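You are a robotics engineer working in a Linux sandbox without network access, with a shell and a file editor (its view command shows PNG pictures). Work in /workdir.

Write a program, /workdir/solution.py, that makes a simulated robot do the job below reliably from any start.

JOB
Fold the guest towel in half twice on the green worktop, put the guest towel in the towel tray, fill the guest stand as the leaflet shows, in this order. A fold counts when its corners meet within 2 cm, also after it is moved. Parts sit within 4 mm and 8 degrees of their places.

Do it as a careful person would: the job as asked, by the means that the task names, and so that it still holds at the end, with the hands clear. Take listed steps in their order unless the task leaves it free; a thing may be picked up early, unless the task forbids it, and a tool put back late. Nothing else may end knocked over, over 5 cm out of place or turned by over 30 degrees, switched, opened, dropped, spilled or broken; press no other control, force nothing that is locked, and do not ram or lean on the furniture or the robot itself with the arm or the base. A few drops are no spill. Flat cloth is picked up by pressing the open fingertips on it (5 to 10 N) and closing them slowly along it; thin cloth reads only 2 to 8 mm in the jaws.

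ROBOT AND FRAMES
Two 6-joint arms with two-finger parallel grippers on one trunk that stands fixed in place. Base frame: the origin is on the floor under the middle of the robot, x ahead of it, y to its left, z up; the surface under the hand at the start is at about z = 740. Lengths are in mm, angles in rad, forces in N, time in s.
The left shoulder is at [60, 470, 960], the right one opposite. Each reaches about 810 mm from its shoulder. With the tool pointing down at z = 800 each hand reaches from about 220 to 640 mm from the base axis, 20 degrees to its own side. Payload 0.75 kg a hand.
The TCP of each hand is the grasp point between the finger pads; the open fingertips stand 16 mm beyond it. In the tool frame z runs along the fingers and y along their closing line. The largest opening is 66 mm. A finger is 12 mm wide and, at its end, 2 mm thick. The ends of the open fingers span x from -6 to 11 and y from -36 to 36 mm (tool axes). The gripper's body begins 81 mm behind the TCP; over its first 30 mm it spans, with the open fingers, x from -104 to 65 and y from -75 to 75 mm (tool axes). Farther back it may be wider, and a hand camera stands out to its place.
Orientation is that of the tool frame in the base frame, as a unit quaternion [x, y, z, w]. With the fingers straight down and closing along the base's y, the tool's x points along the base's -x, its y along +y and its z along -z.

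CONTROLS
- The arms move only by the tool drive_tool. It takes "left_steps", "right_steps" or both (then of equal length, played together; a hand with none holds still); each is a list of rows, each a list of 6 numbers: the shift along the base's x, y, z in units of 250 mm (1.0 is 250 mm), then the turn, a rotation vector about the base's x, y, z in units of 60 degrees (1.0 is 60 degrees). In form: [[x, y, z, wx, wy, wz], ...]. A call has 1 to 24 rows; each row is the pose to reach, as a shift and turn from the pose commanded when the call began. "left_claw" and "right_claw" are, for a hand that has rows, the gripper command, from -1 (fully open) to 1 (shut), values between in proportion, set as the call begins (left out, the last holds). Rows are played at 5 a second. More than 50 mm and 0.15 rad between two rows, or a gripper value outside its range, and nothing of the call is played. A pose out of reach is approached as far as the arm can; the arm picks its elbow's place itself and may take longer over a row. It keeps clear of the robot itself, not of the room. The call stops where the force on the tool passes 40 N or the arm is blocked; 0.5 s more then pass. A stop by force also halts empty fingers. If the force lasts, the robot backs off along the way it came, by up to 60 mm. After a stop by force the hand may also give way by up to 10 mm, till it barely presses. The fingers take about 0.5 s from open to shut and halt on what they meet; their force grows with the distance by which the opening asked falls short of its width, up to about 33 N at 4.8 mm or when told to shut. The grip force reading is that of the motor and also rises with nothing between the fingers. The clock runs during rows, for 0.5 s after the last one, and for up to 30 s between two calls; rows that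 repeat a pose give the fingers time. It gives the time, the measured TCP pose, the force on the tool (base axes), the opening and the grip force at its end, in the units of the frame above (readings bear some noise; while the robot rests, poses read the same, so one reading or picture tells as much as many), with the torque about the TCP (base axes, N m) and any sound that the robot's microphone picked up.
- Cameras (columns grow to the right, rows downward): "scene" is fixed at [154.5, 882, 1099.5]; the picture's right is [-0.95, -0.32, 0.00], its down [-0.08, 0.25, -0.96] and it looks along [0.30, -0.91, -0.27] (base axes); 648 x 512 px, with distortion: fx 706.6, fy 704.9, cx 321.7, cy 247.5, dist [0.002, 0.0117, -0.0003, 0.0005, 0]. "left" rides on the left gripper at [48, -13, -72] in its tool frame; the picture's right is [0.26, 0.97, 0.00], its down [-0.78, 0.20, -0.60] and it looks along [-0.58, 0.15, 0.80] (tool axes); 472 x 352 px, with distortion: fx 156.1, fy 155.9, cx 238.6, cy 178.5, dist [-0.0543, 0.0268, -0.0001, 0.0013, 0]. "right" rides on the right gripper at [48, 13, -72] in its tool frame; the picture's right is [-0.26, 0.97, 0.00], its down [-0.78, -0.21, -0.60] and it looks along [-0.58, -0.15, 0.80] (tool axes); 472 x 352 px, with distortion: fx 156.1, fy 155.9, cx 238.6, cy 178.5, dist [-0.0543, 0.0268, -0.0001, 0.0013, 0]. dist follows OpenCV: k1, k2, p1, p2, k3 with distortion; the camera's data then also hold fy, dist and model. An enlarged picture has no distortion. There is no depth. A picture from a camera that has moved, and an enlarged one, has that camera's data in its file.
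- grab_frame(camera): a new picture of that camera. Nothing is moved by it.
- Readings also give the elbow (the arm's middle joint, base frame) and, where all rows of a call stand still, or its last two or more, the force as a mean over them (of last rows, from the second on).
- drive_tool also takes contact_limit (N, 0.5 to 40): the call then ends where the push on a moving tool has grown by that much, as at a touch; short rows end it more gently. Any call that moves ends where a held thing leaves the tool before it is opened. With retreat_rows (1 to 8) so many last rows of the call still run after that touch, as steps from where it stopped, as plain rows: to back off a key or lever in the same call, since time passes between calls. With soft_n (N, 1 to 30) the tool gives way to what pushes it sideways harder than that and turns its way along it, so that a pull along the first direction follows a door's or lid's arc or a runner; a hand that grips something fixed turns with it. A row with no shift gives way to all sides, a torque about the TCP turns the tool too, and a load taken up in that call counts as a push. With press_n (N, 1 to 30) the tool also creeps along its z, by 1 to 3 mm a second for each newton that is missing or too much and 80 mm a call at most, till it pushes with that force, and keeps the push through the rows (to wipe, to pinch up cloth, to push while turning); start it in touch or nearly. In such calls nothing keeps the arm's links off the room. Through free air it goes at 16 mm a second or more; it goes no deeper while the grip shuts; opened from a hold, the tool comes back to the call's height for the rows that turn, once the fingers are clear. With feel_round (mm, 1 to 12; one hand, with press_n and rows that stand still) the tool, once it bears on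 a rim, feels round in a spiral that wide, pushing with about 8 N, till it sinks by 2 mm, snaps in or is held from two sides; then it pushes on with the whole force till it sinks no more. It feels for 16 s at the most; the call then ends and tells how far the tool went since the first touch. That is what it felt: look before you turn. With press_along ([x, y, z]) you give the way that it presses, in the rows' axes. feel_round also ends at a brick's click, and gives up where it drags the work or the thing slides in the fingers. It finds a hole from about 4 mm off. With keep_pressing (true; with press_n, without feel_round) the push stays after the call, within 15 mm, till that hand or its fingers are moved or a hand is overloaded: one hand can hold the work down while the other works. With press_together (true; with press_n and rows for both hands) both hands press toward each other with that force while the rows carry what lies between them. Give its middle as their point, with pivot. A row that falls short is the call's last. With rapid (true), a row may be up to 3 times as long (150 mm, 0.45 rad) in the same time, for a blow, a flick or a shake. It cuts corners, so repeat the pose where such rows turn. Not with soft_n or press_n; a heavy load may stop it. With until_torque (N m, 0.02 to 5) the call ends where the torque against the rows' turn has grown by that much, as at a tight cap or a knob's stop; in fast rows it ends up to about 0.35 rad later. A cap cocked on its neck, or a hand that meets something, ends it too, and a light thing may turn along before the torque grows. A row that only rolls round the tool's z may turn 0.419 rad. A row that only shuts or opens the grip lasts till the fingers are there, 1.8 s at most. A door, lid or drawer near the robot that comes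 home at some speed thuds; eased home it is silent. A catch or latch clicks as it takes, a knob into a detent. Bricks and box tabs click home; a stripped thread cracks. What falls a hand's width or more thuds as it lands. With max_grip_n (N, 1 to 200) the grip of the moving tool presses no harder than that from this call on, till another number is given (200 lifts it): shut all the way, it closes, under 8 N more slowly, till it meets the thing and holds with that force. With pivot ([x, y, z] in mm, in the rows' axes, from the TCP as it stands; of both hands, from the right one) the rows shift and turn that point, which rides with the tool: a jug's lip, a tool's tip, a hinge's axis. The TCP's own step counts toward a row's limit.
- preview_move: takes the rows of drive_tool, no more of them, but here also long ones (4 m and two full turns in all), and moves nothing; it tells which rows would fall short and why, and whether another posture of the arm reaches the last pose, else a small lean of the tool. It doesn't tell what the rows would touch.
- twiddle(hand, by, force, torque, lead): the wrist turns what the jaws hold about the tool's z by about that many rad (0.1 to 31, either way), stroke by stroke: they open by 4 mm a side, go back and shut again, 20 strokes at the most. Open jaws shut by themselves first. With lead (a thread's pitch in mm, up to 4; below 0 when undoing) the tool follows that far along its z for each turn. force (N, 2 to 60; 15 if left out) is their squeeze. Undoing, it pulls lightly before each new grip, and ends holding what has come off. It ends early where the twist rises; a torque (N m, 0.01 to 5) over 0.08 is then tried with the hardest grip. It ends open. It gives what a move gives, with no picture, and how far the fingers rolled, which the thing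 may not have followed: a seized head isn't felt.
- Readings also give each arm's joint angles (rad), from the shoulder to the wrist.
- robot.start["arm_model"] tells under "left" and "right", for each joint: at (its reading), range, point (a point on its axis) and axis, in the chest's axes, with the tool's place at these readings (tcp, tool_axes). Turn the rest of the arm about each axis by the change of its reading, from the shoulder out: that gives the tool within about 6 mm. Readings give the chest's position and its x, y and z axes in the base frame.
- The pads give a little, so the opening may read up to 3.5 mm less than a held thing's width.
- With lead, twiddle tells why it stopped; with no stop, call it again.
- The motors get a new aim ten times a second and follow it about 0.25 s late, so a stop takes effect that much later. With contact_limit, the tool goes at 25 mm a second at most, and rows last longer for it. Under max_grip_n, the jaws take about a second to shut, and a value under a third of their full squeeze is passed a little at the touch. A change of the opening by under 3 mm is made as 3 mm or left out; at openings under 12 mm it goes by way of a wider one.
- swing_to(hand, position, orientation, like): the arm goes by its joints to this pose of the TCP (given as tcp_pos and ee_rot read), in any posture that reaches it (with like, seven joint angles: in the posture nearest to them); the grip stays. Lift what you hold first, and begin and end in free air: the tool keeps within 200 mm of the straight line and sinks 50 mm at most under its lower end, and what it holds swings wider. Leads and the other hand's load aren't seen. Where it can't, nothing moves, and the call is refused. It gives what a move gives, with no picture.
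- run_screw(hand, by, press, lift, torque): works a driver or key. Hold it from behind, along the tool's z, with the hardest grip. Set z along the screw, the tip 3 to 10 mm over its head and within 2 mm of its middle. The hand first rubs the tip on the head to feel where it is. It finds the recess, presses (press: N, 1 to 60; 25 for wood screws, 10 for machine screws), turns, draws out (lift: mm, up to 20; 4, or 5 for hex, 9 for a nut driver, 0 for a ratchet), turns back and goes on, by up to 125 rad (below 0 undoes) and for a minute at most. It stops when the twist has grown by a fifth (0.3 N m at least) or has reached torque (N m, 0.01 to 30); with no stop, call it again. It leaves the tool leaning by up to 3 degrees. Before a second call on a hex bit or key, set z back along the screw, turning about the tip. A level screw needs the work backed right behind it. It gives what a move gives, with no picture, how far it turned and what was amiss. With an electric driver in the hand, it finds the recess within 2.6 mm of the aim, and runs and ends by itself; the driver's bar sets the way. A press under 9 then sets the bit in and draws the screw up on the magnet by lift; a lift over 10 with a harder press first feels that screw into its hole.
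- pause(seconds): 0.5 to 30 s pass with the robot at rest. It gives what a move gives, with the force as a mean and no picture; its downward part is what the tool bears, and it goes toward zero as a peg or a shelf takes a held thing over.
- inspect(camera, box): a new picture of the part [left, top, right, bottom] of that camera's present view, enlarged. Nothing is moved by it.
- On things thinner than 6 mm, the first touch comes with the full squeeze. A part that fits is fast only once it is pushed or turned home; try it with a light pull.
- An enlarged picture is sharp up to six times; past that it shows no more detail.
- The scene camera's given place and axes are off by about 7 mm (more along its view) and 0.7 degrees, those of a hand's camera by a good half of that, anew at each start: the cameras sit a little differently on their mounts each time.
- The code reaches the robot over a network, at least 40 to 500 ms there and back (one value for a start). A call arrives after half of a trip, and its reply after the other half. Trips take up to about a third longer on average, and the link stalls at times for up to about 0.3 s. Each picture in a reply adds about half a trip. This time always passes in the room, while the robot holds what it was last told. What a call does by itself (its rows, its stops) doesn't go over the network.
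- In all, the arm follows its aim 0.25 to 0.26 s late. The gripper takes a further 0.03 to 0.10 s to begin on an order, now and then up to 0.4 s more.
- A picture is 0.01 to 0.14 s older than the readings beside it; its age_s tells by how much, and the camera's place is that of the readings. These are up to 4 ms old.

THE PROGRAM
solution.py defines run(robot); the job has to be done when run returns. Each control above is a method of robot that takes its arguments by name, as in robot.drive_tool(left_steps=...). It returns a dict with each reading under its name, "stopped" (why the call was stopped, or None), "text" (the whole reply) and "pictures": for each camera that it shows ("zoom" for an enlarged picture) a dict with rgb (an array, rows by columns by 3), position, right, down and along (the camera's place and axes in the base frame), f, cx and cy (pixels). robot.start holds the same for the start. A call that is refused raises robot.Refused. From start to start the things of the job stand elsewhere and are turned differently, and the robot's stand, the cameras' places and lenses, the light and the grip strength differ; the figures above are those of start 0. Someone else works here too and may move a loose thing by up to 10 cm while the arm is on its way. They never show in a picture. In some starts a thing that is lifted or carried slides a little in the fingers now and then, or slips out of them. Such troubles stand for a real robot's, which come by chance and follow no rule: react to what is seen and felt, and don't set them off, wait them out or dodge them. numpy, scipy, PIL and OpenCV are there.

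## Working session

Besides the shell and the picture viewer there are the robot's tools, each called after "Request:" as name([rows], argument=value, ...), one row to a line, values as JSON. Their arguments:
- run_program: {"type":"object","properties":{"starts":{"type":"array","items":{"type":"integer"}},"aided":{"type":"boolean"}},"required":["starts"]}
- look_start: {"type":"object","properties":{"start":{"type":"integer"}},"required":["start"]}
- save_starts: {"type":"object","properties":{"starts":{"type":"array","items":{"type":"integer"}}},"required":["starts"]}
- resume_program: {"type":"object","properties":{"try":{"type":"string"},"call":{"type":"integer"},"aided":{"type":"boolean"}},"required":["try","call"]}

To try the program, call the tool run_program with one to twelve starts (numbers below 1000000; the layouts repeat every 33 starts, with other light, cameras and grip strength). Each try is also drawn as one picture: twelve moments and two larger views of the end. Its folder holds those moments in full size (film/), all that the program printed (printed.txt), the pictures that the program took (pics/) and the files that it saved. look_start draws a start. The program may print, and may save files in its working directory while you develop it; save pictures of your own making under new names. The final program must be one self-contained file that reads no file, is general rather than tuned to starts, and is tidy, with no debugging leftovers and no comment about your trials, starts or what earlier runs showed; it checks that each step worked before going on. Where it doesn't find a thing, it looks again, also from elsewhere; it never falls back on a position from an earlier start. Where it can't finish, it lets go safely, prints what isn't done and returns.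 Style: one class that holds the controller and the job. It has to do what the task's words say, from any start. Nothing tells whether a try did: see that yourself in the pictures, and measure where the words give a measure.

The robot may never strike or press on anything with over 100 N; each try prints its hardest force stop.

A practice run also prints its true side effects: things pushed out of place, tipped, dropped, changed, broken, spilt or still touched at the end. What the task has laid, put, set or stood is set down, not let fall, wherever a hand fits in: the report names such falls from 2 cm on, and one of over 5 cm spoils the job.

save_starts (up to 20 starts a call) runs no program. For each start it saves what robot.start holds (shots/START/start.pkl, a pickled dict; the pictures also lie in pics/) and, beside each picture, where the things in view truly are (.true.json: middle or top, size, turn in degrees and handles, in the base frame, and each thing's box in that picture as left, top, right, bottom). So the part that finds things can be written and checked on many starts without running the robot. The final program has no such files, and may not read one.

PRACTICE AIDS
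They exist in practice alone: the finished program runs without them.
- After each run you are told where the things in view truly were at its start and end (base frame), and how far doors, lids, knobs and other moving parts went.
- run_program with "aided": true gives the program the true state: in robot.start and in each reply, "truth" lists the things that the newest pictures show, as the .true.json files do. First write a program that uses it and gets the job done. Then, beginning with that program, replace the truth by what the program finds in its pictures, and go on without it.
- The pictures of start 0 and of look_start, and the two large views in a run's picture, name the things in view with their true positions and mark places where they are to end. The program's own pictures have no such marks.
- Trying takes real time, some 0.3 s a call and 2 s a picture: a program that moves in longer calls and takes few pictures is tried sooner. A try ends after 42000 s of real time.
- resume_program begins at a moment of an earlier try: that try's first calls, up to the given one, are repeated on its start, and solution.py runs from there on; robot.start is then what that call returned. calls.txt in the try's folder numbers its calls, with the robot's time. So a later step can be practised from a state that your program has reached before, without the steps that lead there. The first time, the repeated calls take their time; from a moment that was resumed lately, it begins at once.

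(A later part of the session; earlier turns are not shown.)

View /workdir/view/a.png

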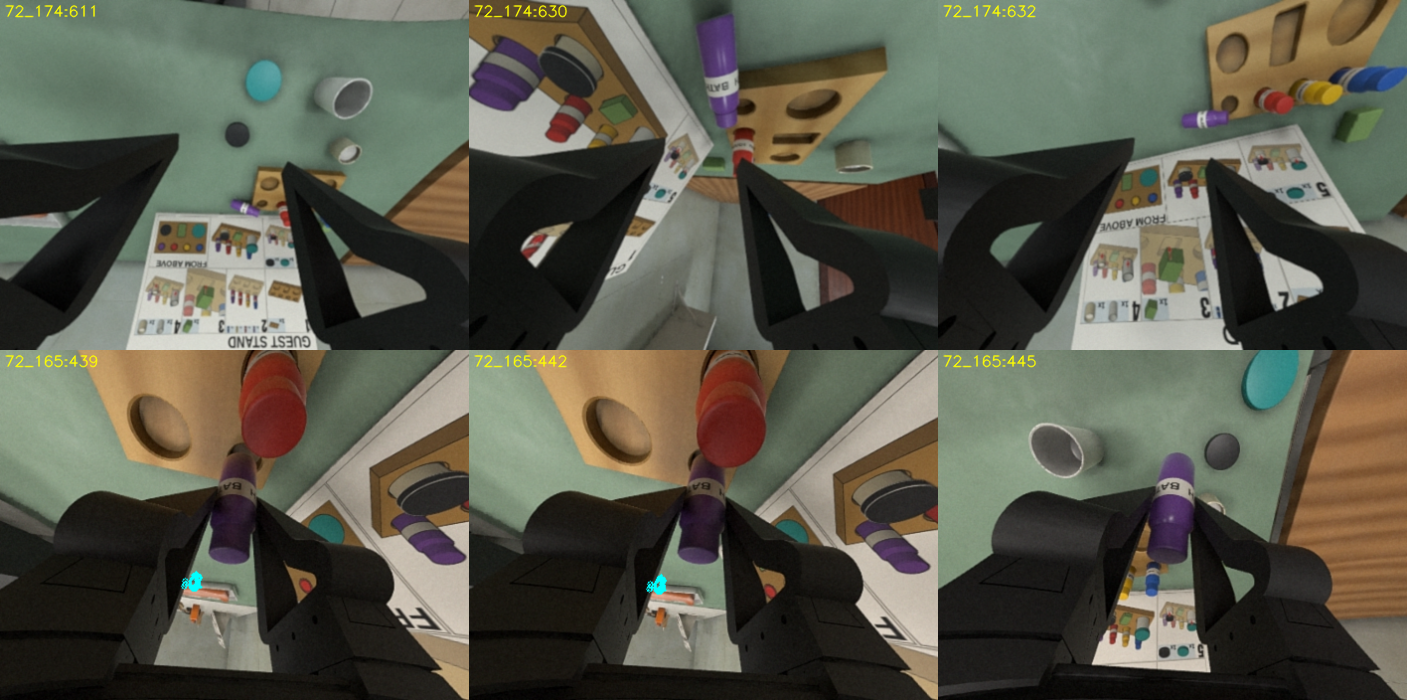

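```bash
cd /workdir; wc src/*.py; cat src/60_towel.py
```

```text
   222   1356   9978 src/00_head.py
   279   1841  15414 src/10_motion.py
   420   2946  25651 src/20_vision.py
    91    545   5236 src/30_survey.py
   157   1107   9524 src/40_cloth_vision.py
   308   1833  16750 src/50_parts.py
   536   3664  31202 src/60_towel.py
    66    291   2972 src/70_job.py
     4      3     39 src/90_run.py
  2083  13586 116766 total

    # ------------------------------------------------------------------ making room

    def choose_bench(self):
        """Where and along which heading to fold: clear of what stays put, with all grips within reach."""
        centres = box_points(np.arange(380, 541, 8.0), np.arange(-260, 101, 8.0), TABLE)
        cloth = box_points(np.linspace(-120, 130, 11), np.linspace(-150, 150, 13), 0)
        spots = np.dstack([MAP_POINTS, np.full(MAP_SHAPE, CLOTH)])
        free = (self.ground.margin > 0) & (self.clearance(spots, PARTS + ["towel"]) > 0)
        margin = (ndimage.distance_transform_edt(free) - ndimage.distance_transform_edt(~free)).astype(np.float32) * CELL
        options = []
        for way in np.arange(0.4, 1.01, 0.05):
            frame = turn(UP * way).T
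            room = sample(margin, to_cells(centres[:, None] + cloth @ frame)[..., ::-1]).min(1)
            merit = 40 * (1 - np.exp(-room / 25)) - 0.1 * length(centres - (430, -80, TABLE)) - 15 * abs(way - 0.6)
            merit -= 0.3 * np.maximum(length((centres + (78, 30, 0) @ frame - self.arms["left"].shoulder)[:, :2]) - 665, 0)
            for hand, place, across, roll, tilt in BENCH_GRIPS:
                rot = self.hem_axes(way - across * np.pi / 2, SIDES[hand], roll, tilt)
                grips = centres + at(place, 0) @ frame - TIP * rot[:, 2]
                merit -= np.maximum(self.stretch(hand, grips, rot) - ARM_REACH, 0) + 60 * ~self.reaches(hand, grips, rot, np.inf)
            options.append(Bag(middle=centres[merit.argmax()], way=way, merit=merit.max(), room=room[merit.argmax()]))
        return max(options, key=lambda option: option.merit)

    def out_of_the_way(self, points, thing, spare=15.0):
        """Whether the thing, at these points, is safe from the cloth and from the hands that fold it."""
        tall = thing.size[2] > 20
        local = np.abs((points - self.bench.middle) @ turn(UP * self.bench.way))[..., :2]
        gap = length(np.maximum(local - (110, 140), 0)) - (105 if tall else 55)
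        swept = np.vstack([np.argwhere(self.ground.towel), to_cells(ring(0, 50, (0, HANGERS["left"][1]), (HANGERS["left"][0], 0)))])
        around = ndimage.distance_transform_edt(~paint(MAP_SHAPE, [swept[:, ::-1]])) * CELL
        cells = tuple(np.moveaxis(np.clip(to_cells(points).astype(int), 0, np.array(MAP_SHAPE) - 1), -1, 0))
        return np.minimum(gap, around[cells] - (45 if tall else 20)) > thing.size[1] + spare

    def clear_bench(self):
        """Sets the parts aside that stand where the towel is to be handled, as far as there is room for them."""
        def parked(thing):
            return thing.moves >= 3 or self.out_of_the_way(self.place_of(thing)[0], thing, 0)

        for _ in range(2 * len(PARTS)):
            worth = {thing.name: self.plan_parking(thing).worth + 0.1 * thing.size[2]
                     for thing in map(self.things.get, PARTS) if thing.known and not parked(thing)}
            if max(worth.values(), default=-np.inf) == -np.inf:
                worth and print("LEFT STANDING", list(worth))  # DEBUG
                return
            thing = self.things[max(worth, key=worth.get)]
            self.bring(thing, lambda: parked(thing), lambda: self.plan_parking(thing))

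    def plan_parking(self, thing):
        """A move out of the way or, failing that, to a spot from which the other hand can take over."""
        plan = self.plan_detour(thing, self.out_of_the_way)
        if plan.merit < -10:
            plan = self.plan_detour(thing)
            plan.worth -= 30
        return plan

    # ------------------------------------------------------------------ holding cloth

    @staticmethod
    def hem_axes(way, side, roll, tilt):
        """Fingers that close along a heading, the hand leaned back by `roll` and to its camera's side by `tilt`."""
        return turn(np.cross(heading(way), UP) * roll) @ tool_axes(way - side * np.pi / 2, tilt)

    def hem_pose(self, hand, tips, way, roll=0.0, tilt=0.3):
        """The pose with the fingertips at a point, leaned otherwise where reach, wrist or crossbeam ask for it."""
        for eased in np.arange(roll, roll - 0.7, -0.05):
            rot = self.hem_axes(way, SIDES[hand], eased, tilt)
            rot = self.steerable(hand, tips - TIP * rot[:, 2], rot)[1]
            if self.reaches(hand, tips - TIP * rot[:, 2], rot, ARM_LENGTH):
                break
        return tips - TIP * rot[:, 2], rot

    def edge_pose(self, hand, edge, way, opening, roll, tilt):
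        """The pose with one fingertip on the worktop just outside an edge and the other on the cloth."""
        tips = edge + heading(way) * (opening / 2 * np.cos(roll) - 5) + UP * opening / 2 * np.sin(roll)
        pos, rot = self.hem_pose(hand, tips, way, roll, tilt)
        return pos + UP * 6 * abs(rot[2, 0]), rot

    def top_pose(self, hand, point, yaws, opening):
        """The pose with both fingertips on the cloth, at the first of these yaws that can be had."""
        skip = ["towel"] + ["tray"] * int(self.inside_tray(point) > 45)
        for yaw in yaws:
            for tilt in np.arange(0, 0.76, 0.04):
                rot = tool_axes(yaw, tilt)
                pos = at(point, TABLE + 6 * np.sin(tilt)) - TIP * rot[:, 2]
                if (self.reaches(hand, pos + np.outer((0, 40), UP), rot).all()
                        and self.hand_clearance(pos + 5 * UP, rot, opening, skip) > 0):
                    return pos, rot
        return None

    def holds_cloth(self, hand):
        return 0.1 < self.width(hand) < 25

    def pinch(self, poses, opening, hover=18, scoop=()):
        """Presses the fingertips down, shuts them and lifts. Lets go again unless every hand has cloth.

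        For several layers the lower finger scoops along the worktop first, in stages of (opening, advance).
        """
        def above(*heights):
            return {hand: [(pos + UP * height, rot) for height in heights] for hand, (pos, rot) in poses.items()}

        self.follow(above(hover + 17, hover), grip=dict.fromkeys(poses, opening), hold=1, max_grip_n=FULL_GRIP)
        self.settle({hand: way[0] for hand, way in above(hover).items()}, 1.5)
        self.follow(above(hover / 3), pace=6, hold=1)
        self.stay(poses, 7, press_n=7, press_along=[0, 0, -1])
        self.note("pressed", [(self.pose(h)[0] - poses[h][0]).round(1) for h in poses], pic=False)  # DEBUG
        for width, advance in scoop:
            shifts = {hand: advance * unit(at(rot[:, 1] * rot[2, 1], 0)) for hand, (_, rot) in poses.items()}
            self.stay(poses, 5, grip=width, shifts=shifts, press_n=7, press_along=[0, 0, -1])
        self.stay(poses, 3, grip=0, press_n=7, press_along=[0, 0, -1])
        try:
            self.carry(above(35), pace=15, hold=1)
            self.note("pinched")  # DEBUG
            return True
        except Trouble:
            self.note("missed")  # DEBUG
            self.follow(above(8), pace=15)
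            self.stay(poses, 2, grip=opening + 6)
            self.follow(above(50))
            return False

    def carry(self, paths, **options):
        self.follow(paths, **options)
        if not all(map(self.holds_cloth, paths)):
            raise Trouble("the towel slipped out")

    def abreast(self, hem, span, *stages, aside=0.0, tilt=0.3):
        """Paths for the two hands side by side. A stage is (ahead of the hem, above the worktop, roll)."""
        frame = turn(UP * hem.way)
        return {hand: [self.hem_pose(hand, hem.middle + frame @ (far, side * span / 2 + aside, high), hem.way, roll, tilt)
                       for far, high, roll in stages] for hand, side in SIDES.items()}

    def bench_line(self, ahead, left=0.0):
        return Bag(middle=self.bench.middle + turn(UP * self.bench.way) @ (ahead, left, 0), way=self.bench.way)

    def let_towel_down(self):
        """Lays down the cloth that the hands still hold, drawn out so that its lower end lies free, and opens them."""
        holders = [hand for hand in HANDS if self.bench and self.holds_cloth(hand)]
        if not holders:
            return
        self.rest(*[hand for hand in HANDS if hand not in holders])
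        paths = {}
        for hand in holders:
            pos, rot = self.pose(hand)
            if len(holders) == 1 and pos[2] > TABLE + 70:
                points = [self.bench_line(far).middle + UP * high for far, high in ((-120, 500), (-90, 380), (100, 150), (70, 50))]
                paths[hand] = [self.within_reach(hand, point, tool_axes(self.outward(hand, point))) for point in points]
            else:
                lowered = at(pos, min(pos[2], TABLE + 70))
                paths[hand] = [self.within_reach(hand, lowered, tool_axes(bearing(rot[:, 1]) - np.pi / 2, 0.35))]
        try:
            self.follow(paths, pace=25)
        finally:
            self.stay(holders, 2, grip=OPEN)

    # ------------------------------------------------------------------ opening the towel out

    def heap_end(self, earlier=None):
        """The towel's middle, and a pose to pinch it just inside the end that sticks out most and that the right hand gets at."""
        points = MAP_POINTS[self.ground.towel]
        if not len(points):
            raise Trouble("the towel isn't to be seen")
        middle = at(points.mean(0), TABLE)
        worth = length(points - middle[:2] + (25, 0)) + (0 if earlier is None else 25 * (length(points - earlier[:2]) < 40))
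        for _ in range(8):
            tip = at(points[worth.argmax()], TABLE)
            inward = unit(at(points[length(points - tip[:2]) < 80].mean(0), TABLE) - tip)
            pose = self.top_pose("right", tip + 45 * inward, self.outward("right", tip) + np.array([0, 0.6, -0.6]), 56)
            if pose:
                return Bag(middle=middle, tip=tip, inward=inward, pose=pose)
            worth[length(points - tip[:2]) < 60] = 0
        raise Trouble("the towel is out of reach")

    def take_heap(self):
        """The right hand takes the towel, however it lies, by one of its ends. Returns the towel's middle."""
        self.rest("left")
        for attempt in range(6):
            end = self.heap_end()
            self.travel({"right": self.viewpoint("right", end.tip + 45 * end.inward, 130)}, grip={"right": OPEN})
            seen = self.see_towel("right", CLOTH + 4) is not None
            before, end = end, self.heap_end(end.tip)
            if not seen or length(end.tip - before.tip) > 25 + 40 * attempt:
                self.travel({"right": self.viewpoint("right", end.middle, 280)})
                self.see_towel("right", CLOTH + 4)
            elif self.pinch({"right": (end.pose[0] + end.inward * (0, 8, -6)[attempt % 3], end.pose[1])}, 56, 26):
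                return end.middle
        raise Trouble("the fingers don't get hold of the towel")

    def hang_up(self, hand, middle):
        """Lifts the towel over its middle, so that it sweeps over nothing, till it hangs free."""
        pos, hanger = self.pose(hand)[0], HANGERS[hand]
        points = pos + 55 * UP, at(middle, TABLE + 260), at((middle + hanger) / 2, TABLE + 480), hanger
        self.rest(OTHER[hand])
        self.carry({hand: [self.hanging_pose(hand, point) for point in points]})

    def hanging_pose(self, hand, pos, tilt=0.3, twist=0.0):
        """A pose for the upper hand, leaned no farther than its wrist can steer."""
        yaw = self.outward(hand, pos) + twist
        while tilt > 0.8 and self.wrist_bend(hand, pos, tool_axes(yaw, tilt)) < 0.3:
            tilt -= 0.05
        return self.within_reach(hand, pos, tool_axes(yaw, tilt))

    @staticmethod
    def side_pose(hand, point, back, aside, up, tilt=1.5):
        """A pose near a point, the fingers level and pointing across, toward the other arm."""
        way = -SIDES[hand] * np.pi / 2
        return point + turn(UP * way) @ (-back, aside * SIDES[hand], up), tool_axes(way, tilt)

    def find_lowest_point(self, hand, twist):
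        """Brings the lowest point of the hanging towel to a handy height and sights it from several places, or gives None."""
        def sight(station, near, within):
            self.follow({hand: [self.side_pose(hand, tip, *station)]}, hold=4, grip={hand: OPEN}, max_grip_n=FULL_GRIP)
            return self.lowest_ray(hand, near, within)

        holder, hanger = OTHER[hand], HANGERS[OTHER[hand]]
        tip = at(hanger, TABLE + 230)
        self.follow({hand: [self.side_pose(hand, tip, 210, 30, 30, 1.5 if twist else 0.8)]}, grip={hand: OPEN}, pace=40)
        if twist:
            self.carry({holder: [self.hanging_pose(holder, self.pose(holder)[0], 1.5, twist)]}, hold=4)
        for _ in range(5):
            seen, top = sight((170, -35, 0), hanger, 140), self.pose(holder)[0]
            if not seen:
                return None
            origin, ray = seen
            point = origin + ray * 230 / length(ray[:2])
            sink = np.clip(point[2] - tip[2], top[2] - hanger[2], 100)
            if abs(sink) < 50:
                break
            self.carry({holder: [self.hanging_pose(holder, top - UP * sink, 1.5 if twist else 1.0, twist)]})
        tip, information = point, 0.15 * np.eye(3) - 0.145 * np.outer(ray, ray)
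        pull = information @ tip
        for station in ((110, -85, 25), (80, 0, 25), (55, -5, 10)):
            seen = sight(station, tip, 80)
            if seen:
                across = np.eye(3) - np.outer(seen[1], seen[1])
                information, pull = information + across, pull + across @ seen[0]
                tip = tip + np.clip(np.linalg.solve(information, pull) - tip, -70, 70)
            self.note("tip", tip, pic=None)  # DEBUG
            if abs(tip[2] - TABLE - 240) > 100 or length((tip - hanger)[:2]) > 150:
                return None
        return tip

    def take_lowest_point(self, hand):
        """Takes the lowest point of the hanging towel, from the side and from below. Returns how far down it was.

        After a miss the towel is turned, so that the fingers meet the faces of the corner and not its edges.
        """
        for attempt, twist in enumerate((0, 0.75, -0.75, 0.3, -0.3)):
            tip = self.find_lowest_point(hand, twist)
            if tip is None:
                self.note("unseen")  # DEBUG
                continue
            stations = (45, 0, -14), (0, 0, -14), (-2 * attempt, 0, 15 + 2 * attempt)
            self.follow({hand: [self.side_pose(hand, tip, *station) for station in stations]}, pace=15, hold=1)
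            self.stay([hand], 3, grip=0)
            self.note("took", length(self.pose("left")[0] - self.pose("right")[0]))  # DEBUG
            if not self.holds_cloth(OTHER[hand]):
< truncated lines 268-295 >
...(drop, 440)
            self.draw_apart(hand, HANGERS[hand], -side * np.pi / 2, 2.3,
                            {hand: tool_axes(-side * 1.05, 1.2), holder: tool_axes(side * 1.3, 0.9)})
            self.stay([holder], 3, grip=OPEN)
            holder, by_corner = hand, True
            self.note("passed")  # DEBUG
        raise Trouble("the towel doesn't fall open")

    def lay_diagonal(self, low, reach):
        """Draws the towel over the worktop by its diagonal, which lays the two free corners out. The right hand lets go."""
        def place(hand, far, high):
            return self.bench.middle + ahead * far + UP * high + right * ((hand == "right") * reach - 205)

        way = self.bench.way / 2
        ahead, right = heading(way), heading(way - np.pi / 2)
        axes = {"left": tool_axes(way - np.pi / 2, 0.6), "right": tool_axes(way + 1.1, 0.4)}
        self.draw_apart(low, place(low, -140, 320), way - SIDES[low] * np.pi / 2, np.pi / 2, axes)
        self.note("diagonal", low)  # DEBUG
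        self.carry({hand: [self.within_reach(hand, place(hand, *stage), axes[hand])
                           for stage in ((-140, 255), (35, 155), (75, 90))] for hand in HANDS}, hold=1, pace=20)
        self.move("right", place("right", 75, 60) - 25 * right, hold=1)
        self.stay(["right"], 2, grip=OPEN)

    def take_free_corner(self):
        """The right hand takes the flat corner nearest to the one in the left hand. Returns how far apart they lay, or None."""
        way, held = self.bench.way / 2, self.pose("left")[0]
        for attempt in range(2):
            view = self.viewpoint("right", held + turn(UP * way) @ (-150, -140, 0), 200, way + 0.3 + 0.5 * attempt)
            self.travel({"right": view}, grip={"right": OPEN})
            corners = self.flat_corners(self.see_towel("right"))
            self.note("crown", [(int(length(c.tip - held)), round(c.flaw, 1)) for c in corners])  # DEBUG
            corners = [one for one in corners if 135 < length(one.tip - held) < LONG and one.flaw < 6.8
                       and one.inward @ heading(way) > 0.5]
            if corners:
                corner = min(corners, key=lambda one: length(one.tip - held))
                across = bearing(corner.inward) - np.pi / 4
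                pose = self.edge_pose("right", corner.tip + INSET * heading(across + np.pi / 2), across, 40, 0.1, 0.35)
                if self.pinch({"right": pose}, 40):
                    return length(corner.tip - held)
        return None

    def spread_out(self):
        """Hangs the towel by the two corners and lays its lower half out flat.

        The diagonal fold leaves the cloth wound round the left corner, so that hand rises first and unwinds it.
        """
        def paths(span, *stages, unwound=2.3, aside=0.0):
            both = self.abreast(line, span, *stages, aside=aside)
            both["left"] = [(pos - 20 * UP, rot @ turn(UP * -unwound)) for pos, rot in both["left"]]
            return both

        line = self.bench_line(-100, 14)
        line.way -= 0.08
        nearer = max(length((self.bench_line(-64, 92).middle - self.arms["left"].shoulder)[:2]) - 625, 0)
        rising = paths(250, (130, 220, 0), unwound=0.7)["left"] + paths(160, (30, 520, 0), aside=nearer)["left"]
        self.carry({"left": rising, "right": [self.hem_pose("right", self.bench_line(-80, left).middle + UP * high, line.way, 0, tilt)
                                              for left, high, tilt in ((-25, 180, 0.3), (nearer - 55, 330, 0.8))]}, hold=3)
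        self.carry(paths(222, (-70, 425, 0), aside=nearer / 2), hold=4)
        self.note("edge")  # DEBUG
        self.carry(paths(222, (-70, 405, 0), (25, 367, 0), (110, 320, 0), (215, 170, 0), (225, 95, 0), (210, 50, 0)), pace=20, hold=1)
        self.stay(HANDS, 2, grip=50)
        self.follow(paths(222, (190, 130, 0)))
        self.follow(paths(240, (130, 190, 0), unwound=1.0))

    def open_out(self):
        """Gets the towel to lie with one short hem flat. Returns where that should be."""
        holder, middle, apart = "right", self.take_heap(), None
        for _ in range(4):
            self.hang_up(holder, middle)
            self.lay_diagonal(*self.take_diagonal(holder, by_corner=bool(apart)))
            apart = self.take_free_corner()
            if apart and apart < SHORT + 10:
                self.spread_out()
                return Bag(**vars(self.bench_line(-90)), width=SHORT)
            if apart:
                self.stay(["left"], 2, grip=OPEN)
            holder, middle = "right" if apart else "left", self.bench.middle
        raise Trouble("the towel doesn't open out")

    # ------------------------------------------------------------------ folding

    def look_down(self, middle, way):
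        """Both hands' outlines of the towel, from its two sides."""
        self.follow(self.abreast(Bag(middle=middle, way=way), 230, (0, 190, 0)), hold=2, grip=dict.fromkeys(HANDS, OPEN))
        return [self.see_towel(hand) for hand in HANDS]

    def find_hem(self, hem):
        """The pair of clean corners, a hem's width apart, that is most like the hem expected."""
        outlines = self.look_down(hem.middle + 40 * heading(hem.way), hem.way)
        corners = [corner for outline in outlines for corner in self.flat_corners(outline)]
        self.note("dump", [(c.tip[:2].astype(int).tolist(), round(c.flaw, 1)) for c in corners])  # DEBUG
        options = []
        for left in corners:
            for right in corners:
                found = self.hem_between(left.tip, right.tip)
                skew = max(abs(wrap(bearing(one.inward) - found.way + side * np.pi / 4)) for one, side in ((left, 1), (right, -1)))
                if abs(found.width - hem.width) < 18 and abs(wrap(found.way - hem.way)) < 0.7 and skew < 0.3:
                    options.append((left.flaw + right.flaw, found))
        if not options:
            raise Trouble("the towel's hem doesn't lie flat")
        found = min(options, key=lambda option: option[0])[1]
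        return Bag(middle=found.middle, way=found.way, width=hem.width)

    def take_hem(self, find, opening, roll, tilts, scoop=()):
        """Both hands take the hem that `find` gives, each close to a corner."""
        for _ in range(5):
            hem = find()
            span = hem.width - 2 * INSET
            self.follow(self.abreast(hem, max(span, 200), (15, 150, 0)))
            self.follow(self.abreast(hem, span + 20, (15, 75, 0)), hold=2, grip=dict.fromkeys(HANDS, opening))
            if self.see_hem(hem, 32):
                to_left = heading(hem.way + np.pi / 2) * (hem.width / 2 - INSET)
                if self.pinch({hand: self.edge_pose(hand, hem.middle + side * to_left, hem.way, opening, roll, tilt)
                               for (hand, side), tilt in zip(SIDES.items(), tilts)}, opening, scoop=scoop):
                    return hem
        raise Trouble("the fingers don't get hold of the hem")

    def close_fold(self, foot, sense, roll, height, bite, aside, seers):
        """Brings the hem in the hands over to the lower corners, which lie at about `foot`, and lets go.

        With sense 1 the hands come from the far side, with -1 from the near side.
        Returns how far the cloth now sticks out beyond the lower corner under the right hand.
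        """
        def paths(*stages, tilt=0.3):
            return self.abreast(foot, span, *[(sense * far, high, lean) for far, high, lean in stages], aside=aside, tilt=tilt)

        span = foot.width - 2 * INSET + 2
        for attempt in range(3):
            lookout = (bite + 55 + 25 * attempt, 65 + 15 * attempt, 0.6 * roll)
            self.carry(paths(lookout, tilt=0.3 if span > 200 else 0.42), pace=15, hold=2)
            if self.see_hem(foot, 60 + 10 * attempt, sense, seers):
                break
        else:
            raise Trouble("the lower corners don't lie flat")
        self.carry(paths((bite + 14, height + 18, roll)), pace=15, hold=2)
        self.see_hem(foot, 20, sense, seers)
        self.carry(paths((bite, height, roll)), pace=10, hold=1)
        self.note("end")  # DEBUG
        self.follow(paths((bite - 9, height + 3, roll)), grip=dict.fromkeys(HANDS, 18), hold=1)
        span += 10
        self.follow(paths((bite - 22, height + 14, roll), (bite - 28, height + 50, roll)), 20, 2, dict.fromkeys(HANDS, 44))
        lower = foot.middle
        self.see_hem(foot, 30, sense, ["right"])
        self.note("jut", (foot.middle - lower) @ turn(UP * self.bench.way), pic=None)  # DEBUG
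        return foot.middle - lower

    def first_fold(self, hem):
        """Hangs the towel by a hem, lays its lower half down and brings the hem back over it.

        The hem is laid a little aside, since the second fold shifts the inner layer against the outer one.
        """
        hem = self.take_hem(lambda: self.find_hem(hem), 36, 0.1, (0.35, 0.35))
        span, foot = SHORT - 2 * INSET, Bag(**vars(self.bench_line(-LONG / 4)), width=SHORT)
        self.carry(self.abreast(hem, span, (100, 210, 0), (100, 400, 0)))
        self.carry(self.abreast(foot, span, (-70, 400, 0), aside=-8), hold=5, pace=25)
        self.note("hang")  # DEBUG
        self.carry(self.abreast(foot, span, (30, 364, 0), (120, 322, 0), (245, 166, 0), (160, 120, 0.1)), pace=20)
        jut = self.close_fold(foot, 1, roll=0.5, height=18, bite=23, aside=-8, seers=HANDS)
        return Bag(middle=foot.middle + heading(foot.way) * LONG / 4, way=foot.way, jut=jut)

    def second_fold(self, sheet):
        """Lifts the left edge, draws the towel in till the right edge is within reach, and lays the one on the other.

        How thick the cloth reads in the right hand tells how much of it the fingers have taken.
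        """
        def left_edge():
            self.measure_fold(sheet, HALVED, (10, 22))
            way = sheet.way - np.pi / 2
            return Bag(middle=sheet.middle - heading(way) * sheet.size[1] / 2, way=way, width=sheet.size[0])

        edge = self.take_hem(left_edge, 44, 0.3, (0.45, 0.2), scoop=((36, 4), (26, 5), (14, 5)))
        span, ahead = edge.width - 2 * INSET, heading(edge.way)
        bite = np.interp(self.width("right"), (5.3, 6.5, 8.2, 9.5), (24, 33, 33, 27)) + self.extra_bite
        for drawn in range(120, 200, 10):
            farthest = edge.middle + turn(UP * edge.way) @ (SHORT - 22 - drawn, span / 2, 0)
            if length((farthest - self.arms["left"].shoulder)[:2]) < 670:
                break
        foot = Bag(middle=edge.middle + ahead * (SHORT + 10 - drawn), way=edge.way, width=edge.width)
        self.carry(self.abreast(edge, span, (10, 70, 0), (105 - drawn, 150, 0), tilt=0.43), pace=15, hold=1)
        self.note("hang", drawn)  # DEBUG
        self.carry(self.abreast(foot, span, (-140, 120, -0.1), (-105, 95, -0.25), tilt=0.43), pace=15)
        jut = self.close_fold(foot, -1, roll=-0.5, height=26, bite=bite, aside=0, seers=["right"])
        if max(length(jut), length(sheet.jut + jut)) > 12.5:
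            self.extra_bite = np.clip(self.extra_bite + 0.12 * jut @ ahead, 0, 5)
            raise Trouble("the towel's corners don't meet")
        return Bag(middle=foot.middle - heading(foot.way) * SHORT / 4, way=foot.way + np.pi / 2)

    @staticmethod
    def check_fold(sheet, size, slack):
        """A folded towel has its proper size and fills its rectangle only if its corners meet."""
        if (np.abs(sheet.size - size) > slack).any() or sheet.fill < 0.86:
            raise Trouble("the towel's corners don't meet")

    def measure_fold(self, sheet, size, slack):
        """Brings up to date where the folded towel lies, and checks the fold."""
        for _ in range(2):
            before = sheet.middle
            vars(sheet).update(vars(self.sheet(self.look_down(sheet.middle, sheet.way), sheet.way)))
            if length(sheet.middle - before) < 35:
                break
        self.note("sheet", sheet)  # DEBUG
        self.check_fold(sheet, size, slack)

    # ------------------------------------------------------------------ the tray

    def take_pack(self, pack):
        """The right hand lifts the folded towel by the end where its corners meet, all four layers in its fingers."""
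        for _ in range(4):
            self.measure_fold(pack, QUARTERED, (11, 10))
            way = pack.way
            edge = pack.middle + turn(UP * way) @ (-pack.size[0] / 2, -8, 0)
            self.rest("left")
            self.follow(self.single_file(edge, way, (20, 110, 0)), hold=2)
            seen = self.sheet([self.see_towel("right", TABLE + 12)], way)
            self.note("close", pic=None)  # DEBUG
            pose = self.edge_pose("right", edge, way, 60, 0.4, 0.0)
            if length(seen.middle - pack.middle) < 15 and self.pinch({"right": pose}, 60, 28, ((50, 5), (40, 4), (28, 0))):
                return self.carry(self.single_file(edge, way, (30, 50, 0.4), (80, 120, 0), (120, 225, 0)), pace=20, hold=2)
        raise Trouble("the fingers don't get hold of the folded towel")

    def single_file(self, origin, way, *stages):
        """A path for the right hand alone. A stage is (ahead of the origin, above it, roll)."""
        return {"right": [self.hem_pose("right", origin + heading(way) * far + UP * high, way, roll, 0.0)
                          for far, high, roll in stages]}

    def inside_tray(self, points):
        """How far these points are inside the tray's walls."""
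        pos, rot = self.place_of(self.things["tray"])
        return (TRAY_INSIDE - np.abs((points[..., :2] - pos[:2]) @ rot[:2, :2])).min(-1)

    def stow(self, pack):
        """Draws the folded towel into the tray, and looks whether it lies inside and is still folded."""
        tray = self.things["tray"]
        self.take_pack(pack)
        self.note("lift")  # DEBUG
        for _ in range(3):
            middle, rot = self.place_of(tray)
            way = bearing(rot[:, 1] * np.sign(rot[0, 1]))
            end = middle + heading(way) * (LONG / 4 + 12) + 4 * UP
            self.carry(self.single_file(end, way, (15, 225, 0)), pace=25, hold=4)
            self.look("right", ["tray"])
            self.note("over", self.place_of(tray)[0] - middle)  # DEBUG
            if length(self.place_of(tray)[0] - middle) < 8:
                break
        self.carry(self.single_file(end, way, (15, 178, 0), (-50, 148, 0.25), (-136, 60, 0.25), (-175, 22, 0.25)), pace=15, hold=2)
        self.stay(["right"], 2, grip=50)
        self.follow(self.single_file(end, way, (-183, 47, 0.25), (-190, 85, 0.25)), pace=20)
        self.travel({"right": self.viewpoint("right", middle, 240)}, grip={"right": OPEN})
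        outline = self.see_towel("right", TABLE + 20)
        self.note("stowed", self.sheet([outline], way), self.inside_tray(outline.points).min())  # DEBUG
        self.check_fold(self.sheet([outline], way), QUARTERED, (14, 12))
        if self.inside_tray(outline.points).min() < -2:
            raise Trouble("the towel lies on the tray's rim")
```

```bash
cd /workdir; cat src/50_parts.py
```

```text
    # ------------------------------------------------------------------ planning the parts' moves

    def place_now(self, thing):
        support = next(iter(self.held), thing.seat[0] if thing.base > TABLE else None)
        return Bag(pos=self.place_of(thing)[0], yaw=self.estimate[thing.slots[2]], on=support)

    def seat_of(self, thing):
        support = self.things[thing.seat[0]]
        pos, rot = self.place_of(support)
        if support.turns and rot[0, 1] < 0:
            rot = rot @ turn(UP * np.pi)
        return Bag(pos=pos + rot @ thing.seat[1:], yaw=bearing(rot[:, 0]), on=support.name)

    @staticmethod
    def holding_pose(thing, pos, yaw, tilt):
        rot = tool_axes(yaw, tilt)
        return pos + UP * thing.pinch[0] + (thing.pinch[1] - TIP) * rot[:, 2], rot

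    def grips(self, hand, thing, place, side, opening, tilts):
        """For each tilt, the merit and the yaw of the best way to hold the thing at this place."""
        outward = self.outward(hand, place.pos)
        turns = np.arange(-1.8, 1.81, 0.2)
        if thing.turns:
            turns = wrap(place.yaw + np.pi / 2 * (side + np.array([-1] if thing.lying else [-1, 1])) - outward)
        poses = [[self.holding_pose(thing, place.pos, outward + yaw, tilt) for yaw in turns] for tilt in tilts]
        pos, rot = (np.array([[pose[k] for pose in row] for row in poses]) for k in (0, 1))
        able = (np.abs(turns) < 2.2) & self.reaches(hand, pos, rot) & self.reaches(hand, pos + 70 * UP, rot)
        able &= np.abs(self.wrist_bend(hand, pos, rot) - 1.1) < 0.9
        merit = np.full(able.shape, -np.inf)
        if able.any():
            gap = self.hand_clearance(pos[able], rot[able], opening, (thing.name, place.on))
            merit[able] = np.where(gap > 0, 12 * (1 - np.exp(-np.maximum(gap, 0) / 7)), gap - 20)
        end_on = (tilts < 0.2) * (thing.glossy and place.on is not None)
        merit -= 1.2 * np.abs(turns) ** 1.5 + (5 * np.abs(tilts - 0.35) + 12 * end_on)[:, None]
        return merit.max(1), outward + turns[merit.argmax(1)]

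    def plan_move(self, thing, start, goal):
        """The best way for one hand to take the thing from one place to another. A merit under -10 rules it out."""
        best, held = Bag(merit=-np.inf), self.held.get(start.on)
        tilts = np.array([held.tilt + held.slip[3]]) if held else TILTS
        for hand in [start.on] if held else HANDS:
            if max(length(place.pos - self.arms[hand].shoulder) for place in (start, goal)) > 760:
                continue
            for side in [held.side] if held else (0, 2) if thing.lying else range(1 + thing.turns):
                width = 2 * thing.size[side % 2]
                leaving, end_yaws = taking, yaws = self.grips(hand, thing, goal, side, min(width + 10, OPEN), tilts)
                if not held:
                    taking, yaws = self.grips(hand, thing, start, side, min(width + 20, OPEN), tilts)
                merit = np.minimum(taking, leaving) + 0.1 * (taking + leaving) - 2 * (side % 2)
                k = merit.argmax()
                if merit[k] > best.merit:
                    best = Bag(merit=merit[k], hand=hand, width=width, tilt=tilts[k], yaw=yaws[k], end_yaw=end_yaws[k],
                               side=side, start=start, goal=goal)
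        return best

    def plan_righting(self, thing, start):
        """The best grip on a fallen part with the wrist toward its top, so that the hand can stand it up."""
        plans, width = [], 2 * thing.size[0]
        for hand in HANDS:
            for side, tilts in ((0, STEEP), (2, -STEEP)):
                merits, yaws = self.grips(hand, thing, start, side, min(width + 20, OPEN), tilts)
                plans += [Bag(merit=merit + 10 * (abs(tilt) - 0.5), hand=hand, width=width, tilt=tilt, yaw=yaw, side=side,
                              start=start, goal=None) for merit, yaw, tilt in zip(merits, yaws, tilts)]
        return max(plans, key=lambda plan: plan.merit)

    def plan_detour(self, thing, allowed=None):
        """A move to a free spot, if it can be, one from which the thing gets to its seat in one more move."""
        start, seat = self.place_now(thing), self.seat_of(thing)
        if seat.on != "stand":
            vessel = self.seat_of(self.things[seat.on])
            seat.pos = vessel.pos + thing.seat[1:]
        spots = np.dstack([MAP_POINTS, np.full(MAP_SHAPE, TABLE + 8)])[::8, ::8]
        room = np.minimum(self.clearance(spots, [thing.name]), self.ground.margin[::8, ::8] + 15)
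        room = np.minimum(room, ndimage.distance_transform_edt(~self.ground.towel[::8, ::8]) * 8 * CELL) - thing.size[1]
        near = {hand: length(spots[..., :2] - self.arms[hand].shoulder[:2]) for hand in HANDS}
        takers = [hand for hand in HANDS if length((start.pos - self.arms[hand].shoulder)[:2]) < 715]
        usable = (room > 22) & (self.ground.margin[::8, ::8] > 45) & (length(spots - start.pos) > 40)
        usable &= np.any([(near[hand] < 670) & (near[hand] > 210) for hand in takers], 0) & (length(spots[..., :2]) > 250)
        if allowed is not None:
            usable &= allowed(spots, thing)
        cost = (0.5 * np.abs(np.minimum(room, 75) - 42) + 0.01 * length(spots - start.pos) + 40 * (near["left"] > 660)
                + 0.15 * np.maximum(np.minimum(*near.values()) - 580, 0) + 0.6 * np.maximum(40 - room, 0)
                + 0.4 * np.maximum(300 - spots[..., 0], 0))
        cost[~usable] = np.inf
        best = Bag(merit=-np.inf, worth=-np.inf)
        for _ in range(14):
            if not np.isfinite(cost.min()) or best.worth > 5 - 0.2 * cost.min():
                break
            index = np.unravel_index(cost.argmin(), cost.shape)
            for yaw in np.arange(0, 6.2, 0.7) if thing.lying else [seat.yaw]:
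                spot = Bag(pos=at(spots[index], TABLE), yaw=yaw, on=None)
                plan = self.plan_move(thing, start, spot)
                if plan.merit > -10:
                    onward = self.plan_righting(thing, spot) if thing.lying else self.plan_move(thing, spot, seat)
                    plan.worth = min(plan.merit, max(onward.merit, -8 if allowed else -30)) - 0.2 * cost.min()
                    best = max(best, plan, key=lambda option: option.worth)
            cost[length(spots - spots[index]) < 45] = np.inf
        return best

    # ------------------------------------------------------------------ moving the parts

    def find_again(self, hand, thing):
        """Looks at the thing from here, and from higher up if it has gone. Returns how far its top lay from its place."""
        def top():
            pos, rot = self.place_of(thing)
            return pos + rot @ thing.pieces[-1][-32:].mean(0)

        before, here = top(), self.pose(hand)
        view = self.look(hand, THINGS)
        if thing.name not in view.seen and (thing.pockets or not (thing.known and self.shows(view, thing))):
            self.lose(thing)
            self.travel({hand: self.viewpoint(hand, before, 220)})
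            self.look(hand, THINGS)
            if not (thing.pockets and thing.known):
                raise Trouble(f"the {thing.name} wasn't where it had been")
            self.travel({hand: here})
        return length(top() - before)

    def pick(self, thing, plan):
        hand, opening = plan.hand, min(plan.width + 20, OPEN)

        def pose(lift):
            place = self.place_now(thing)
            yaw = plan.yaw + thing.turns * wrap(place.yaw - plan.start.yaw, np.pi)
            return self.holding_pose(thing, place.pos + UP * lift, yaw, plan.tilt)

        self.rest(*[other for other in HANDS if other != hand])
        self.travel({hand: pose(TABLE + 115 - thing.base - thing.pinch[0])}, grip={hand: opening}, max_grip_n=PART_GRIP)
        if plan.start.on is None and self.find_again(hand, thing) > 8:
            raise Trouble(f"the {thing.name} has been moved")
        above = thing.size[2] - thing.pinch[0] + thing.pinch[1] + 14
        self.follow({hand: [pose(above)]}, hold=2)
        if plan.start.on is None and self.find_again(hand, thing) > 6:
            raise Trouble(f"the {thing.name} has been moved")
        self.settle({hand: pose(above - 4)}, 2.5, 2)
        self.follow({hand: [pose(4)]}, pace=12, hold=1)
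        self.settle({hand: pose(0)}, 1.0, 3)
        self.stay([hand], 5, grip=0)
        if not -4.5 < self.width(hand) - plan.width < 3:
            raise Trouble(f"the fingers missed the {thing.name}")
        pos, rot = self.pose(hand)
        held = Bag(thing=thing, side=plan.side, tilt=np.arctan2(-rot[2, 0], -rot[2, 2]), yaw=np.pi / 2 * (1 - plan.side),
                   pinch=(self.place_of(thing)[0] + UP * thing.pinch[0] - pos) @ rot * [1, 0, 1], width=self.width(hand),
                   slip=np.zeros(5), misses=0)
        if plan.goal is None:
            self.set_shape(thing, lying=False)
            held.tilt, held.side, held.misses = held.tilt - held.yaw, 0, len(ASIDE)
        held.pos, held.rot = self.held_pose(held, held.slip)
        self.held[hand] = held
        thing.known = thing.seated = False

    def carrying_pose(self, hand, place, yaw, lift):
        """The tool's pose that holds the part upright over a place, however it sits in the fingers."""
        held = self.held[hand]
        if held.thing.turns:
            yaw += wrap(place.yaw - held.yaw - yaw, np.pi)
        rot = tool_axes(yaw, held.tilt + held.slip[3])
        return place.pos + UP * lift - rot @ held.pos, rot

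    def check_hold(self, plan):
        held = self.held[plan.hand]
        if abs(self.width(plan.hand) - held.width) > 8:
            raise Trouble(f"the {held.thing.name} slipped out")
        if abs(held.tilt + held.slip[3] - plan.tilt) > 0.1:
            raise Trouble(f"the {held.thing.name} has turned in the fingers")

    def put(self, thing, plan):
        hand, seating, beyond = plan.hand, plan.goal.on is not None, thing.pinch[0]

        def place():
            return self.seat_of(thing) if seating else plan.goal

        def pose(lift, aside=0.0):
            pos, rot = self.carrying_pose(hand, place(), plan.end_yaw, lift)
            return pos + aside, rot

        def lift_now():
            pos, rot = self.pose(hand)
            return (pos + rot @ self.held[hand].pos - place().pos)[2]

        self.travel({hand: pose(TABLE + 108 - plan.goal.pos[2])}, pace=35)
        self.check_hold(plan)
        if seating and self.find_again(hand, self.things["stand"]) > 12:
            raise Trouble("the stand has been moved")
        if not seating:
            self.look(hand, THINGS)
            if self.clearance(plan.goal.pos + 8 * UP) < thing.size[1] + 10:
                raise Trouble("the spot is no longer free")
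        rim = self.things[plan.goal.on].size[2] - thing.seat[3] if seating else 0
        for attempt in range(self.held[hand].misses if seating else 0, len(ASIDE)):
            aside = heading(plan.end_yaw) * thing.lead + heading(plan.end_yaw + 2.4 * attempt) * ASIDE[attempt]
            self.check_hold(plan)
            self.follow({hand: [pose(rim + 14)]}, pace=20, hold=2)
            self.look(hand)
            self.check_hold(plan)
            self.settle({hand: pose(rim + 6, aside)}, 1.5, 2, beyond)
            if seating:
                self.look(hand)
                self.check_hold(plan)
                self.settle({hand: pose(rim + 3, aside)}, 0.6, 4, beyond)
            self.follow({hand: [self.nudged(hand, *pose(max(rim - 7, 1), aside), beyond)]}, pace=3, hold=1)
            if not seating or lift_now() < rim - 3:
                self.stay([hand], 5 if seating else 3, press_n=5 if seating else 2, press_along=[0, 0, -1])
            print("   sunk", lift_now().round(1))  # DEBUG
            if not seating or lift_now() < 0.37 * rim:
                return self.release(hand, place())
            self.held[hand].misses += 1
        raise Trouble(f"the {thing.name} doesn't go into its place")

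    def release(self, hand, place):
        """Lets go, and looks whether the part sits where it should."""
        held = self.held.pop(hand)
        thing, (pos, rot) = held.thing, self.pose(hand)
        self.assume(thing, Bag(pos=at(pos + rot @ held.pos, place.pos[2]), yaw=bearing(rot @ held.rot[:, 0])), 2.0)
        thing.seated, thing.upset = place.on is not None, thing.lying
        self.stay([hand], 3, grip=min(held.width + 12, OPEN))
        self.move(hand, pos + UP * 10, at(pos, TABLE + 125), rot=rot, pace=20, hold=2)
        view = self.look(hand)
        if thing.seated and not self.sits(view, thing):
            self.follow({hand: [self.within_reach(hand, at(pos + 25 * rot[:, 0], TABLE + 160), rot)]}, hold=2)
            view = self.look(hand)
            if not self.sits(view, thing):
                self.unseat(view, thing)
                raise Trouble(f"the {thing.name} doesn't sit in its place")

    def sits(self, view, thing):
        seen_at = self.place_of(thing)[0]
        self.reseat()
        print("   put", thing.name in view.seen, (seen_at - self.place_of(thing)[0]).round(1))  # DEBUG
        there = thing.name in view.seen or thing.seat[0] == "stand" and self.shows(view, thing)
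        return there and length(seen_at - self.place_of(thing)[0]) < 3.5

    def unseat(self, view, thing):
        """Notes that the part sits crooked on its place, or has gone from it."""
        seat = self.seat_of(thing)
        self.assume(thing, Bag(pos=seat.pos + 4 * UP, yaw=seat.yaw), 1.0)
        thing.seated = False
        if not self.shows(view, thing):
            self.lose(thing)

    def back_off(self):
        """Takes the hands up after a mishap, with the part if it is still held."""
        for hand in HANDS:
            if hand in self.held and abs(self.width(hand) - self.held[hand].width) > 8:
                self.lose(self.held.pop(hand).thing)
            pos, rot = self.pose(hand)
            if hand not in self.held and self.width(hand) < OPEN - 4:
                self.stay([hand], 3, grip=min(self.width(hand) + 12, OPEN))
            if pos[2] < TABLE + 120:
                self.follow({hand: [self.steerable(hand, at(pos, TABLE + 140), rot)]}, pace=20)
        self.reseat()

    def bring(self, thing, done, choose):
        """Moves a part by the plans that `choose` gives until `done`, starting afresh after each mishap."""
        for _ in range(15):
            self.search(self.things["stand"])
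            if not self.held:
                self.search(thing)
                if done() and not thing.lying:
                    return
            plan = self.plan_righting(thing, self.place_now(thing)) if thing.lying else choose()
            if thing.lying and (self.held or plan.merit < -5):
                plan = self.plan_detour(thing)
            if plan.merit < -10:
                raise Trouble(f"there is no way to move the {thing.name}")
            print("PLAN", self.state["clock"], thing.name, plan.hand, round(plan.merit, 1), plan.tilt.round(2), plan.goal.on if plan.goal else "UP", thing.lying)  # DEBUG
            try:
                if not self.held:
                    self.pick(thing, plan)
                if plan.goal:
                    self.put(thing, plan)
                    thing.moves += 1
            except Trouble as trouble:
                print("Trying again:", trouble)
                self.back_off()
        raise Trouble(f"the {thing.name} doesn't get to its place")

    def make_room(self, thing):
        """Sets aside the neighbours that leave the fingers no room round a part."""
        def gap(other):
            return length((self.place_of(other)[0] - middle)[:2])

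        def plan(other):
            return self.plan_detour(other, lambda spots, _: length(spots - middle) > 150)

        self.search(thing)
        middle = self.place_of(thing)[0]
        for other in sorted(map(self.things.get, PARTS), key=gap):
            if gap(other) > 130 or self.plan_detour(thing).merit > -10:
                return
            if other.known and not other.seated and plan(other).merit > -10:
                self.bring(other, lambda: gap(other) > 130, lambda: plan(other))

    def seat_part(self, thing):
        def choose():
            plan = self.plan_move(thing, self.place_now(thing), self.seat_of(thing))
            if any(held.misses == len(ASIDE) for held in self.held.values()):
                return self.plan_detour(thing)
            if plan.merit < (-10 if thing.moves or self.held else 0):
                detour = self.plan_detour(thing)
                return detour if detour.worth > plan.merit - 3 else plan
            return plan

        if not thing.seated:
            thing.moves = 0
            self.make_room(thing)
            self.bring(thing, lambda: thing.seated, choose)
```

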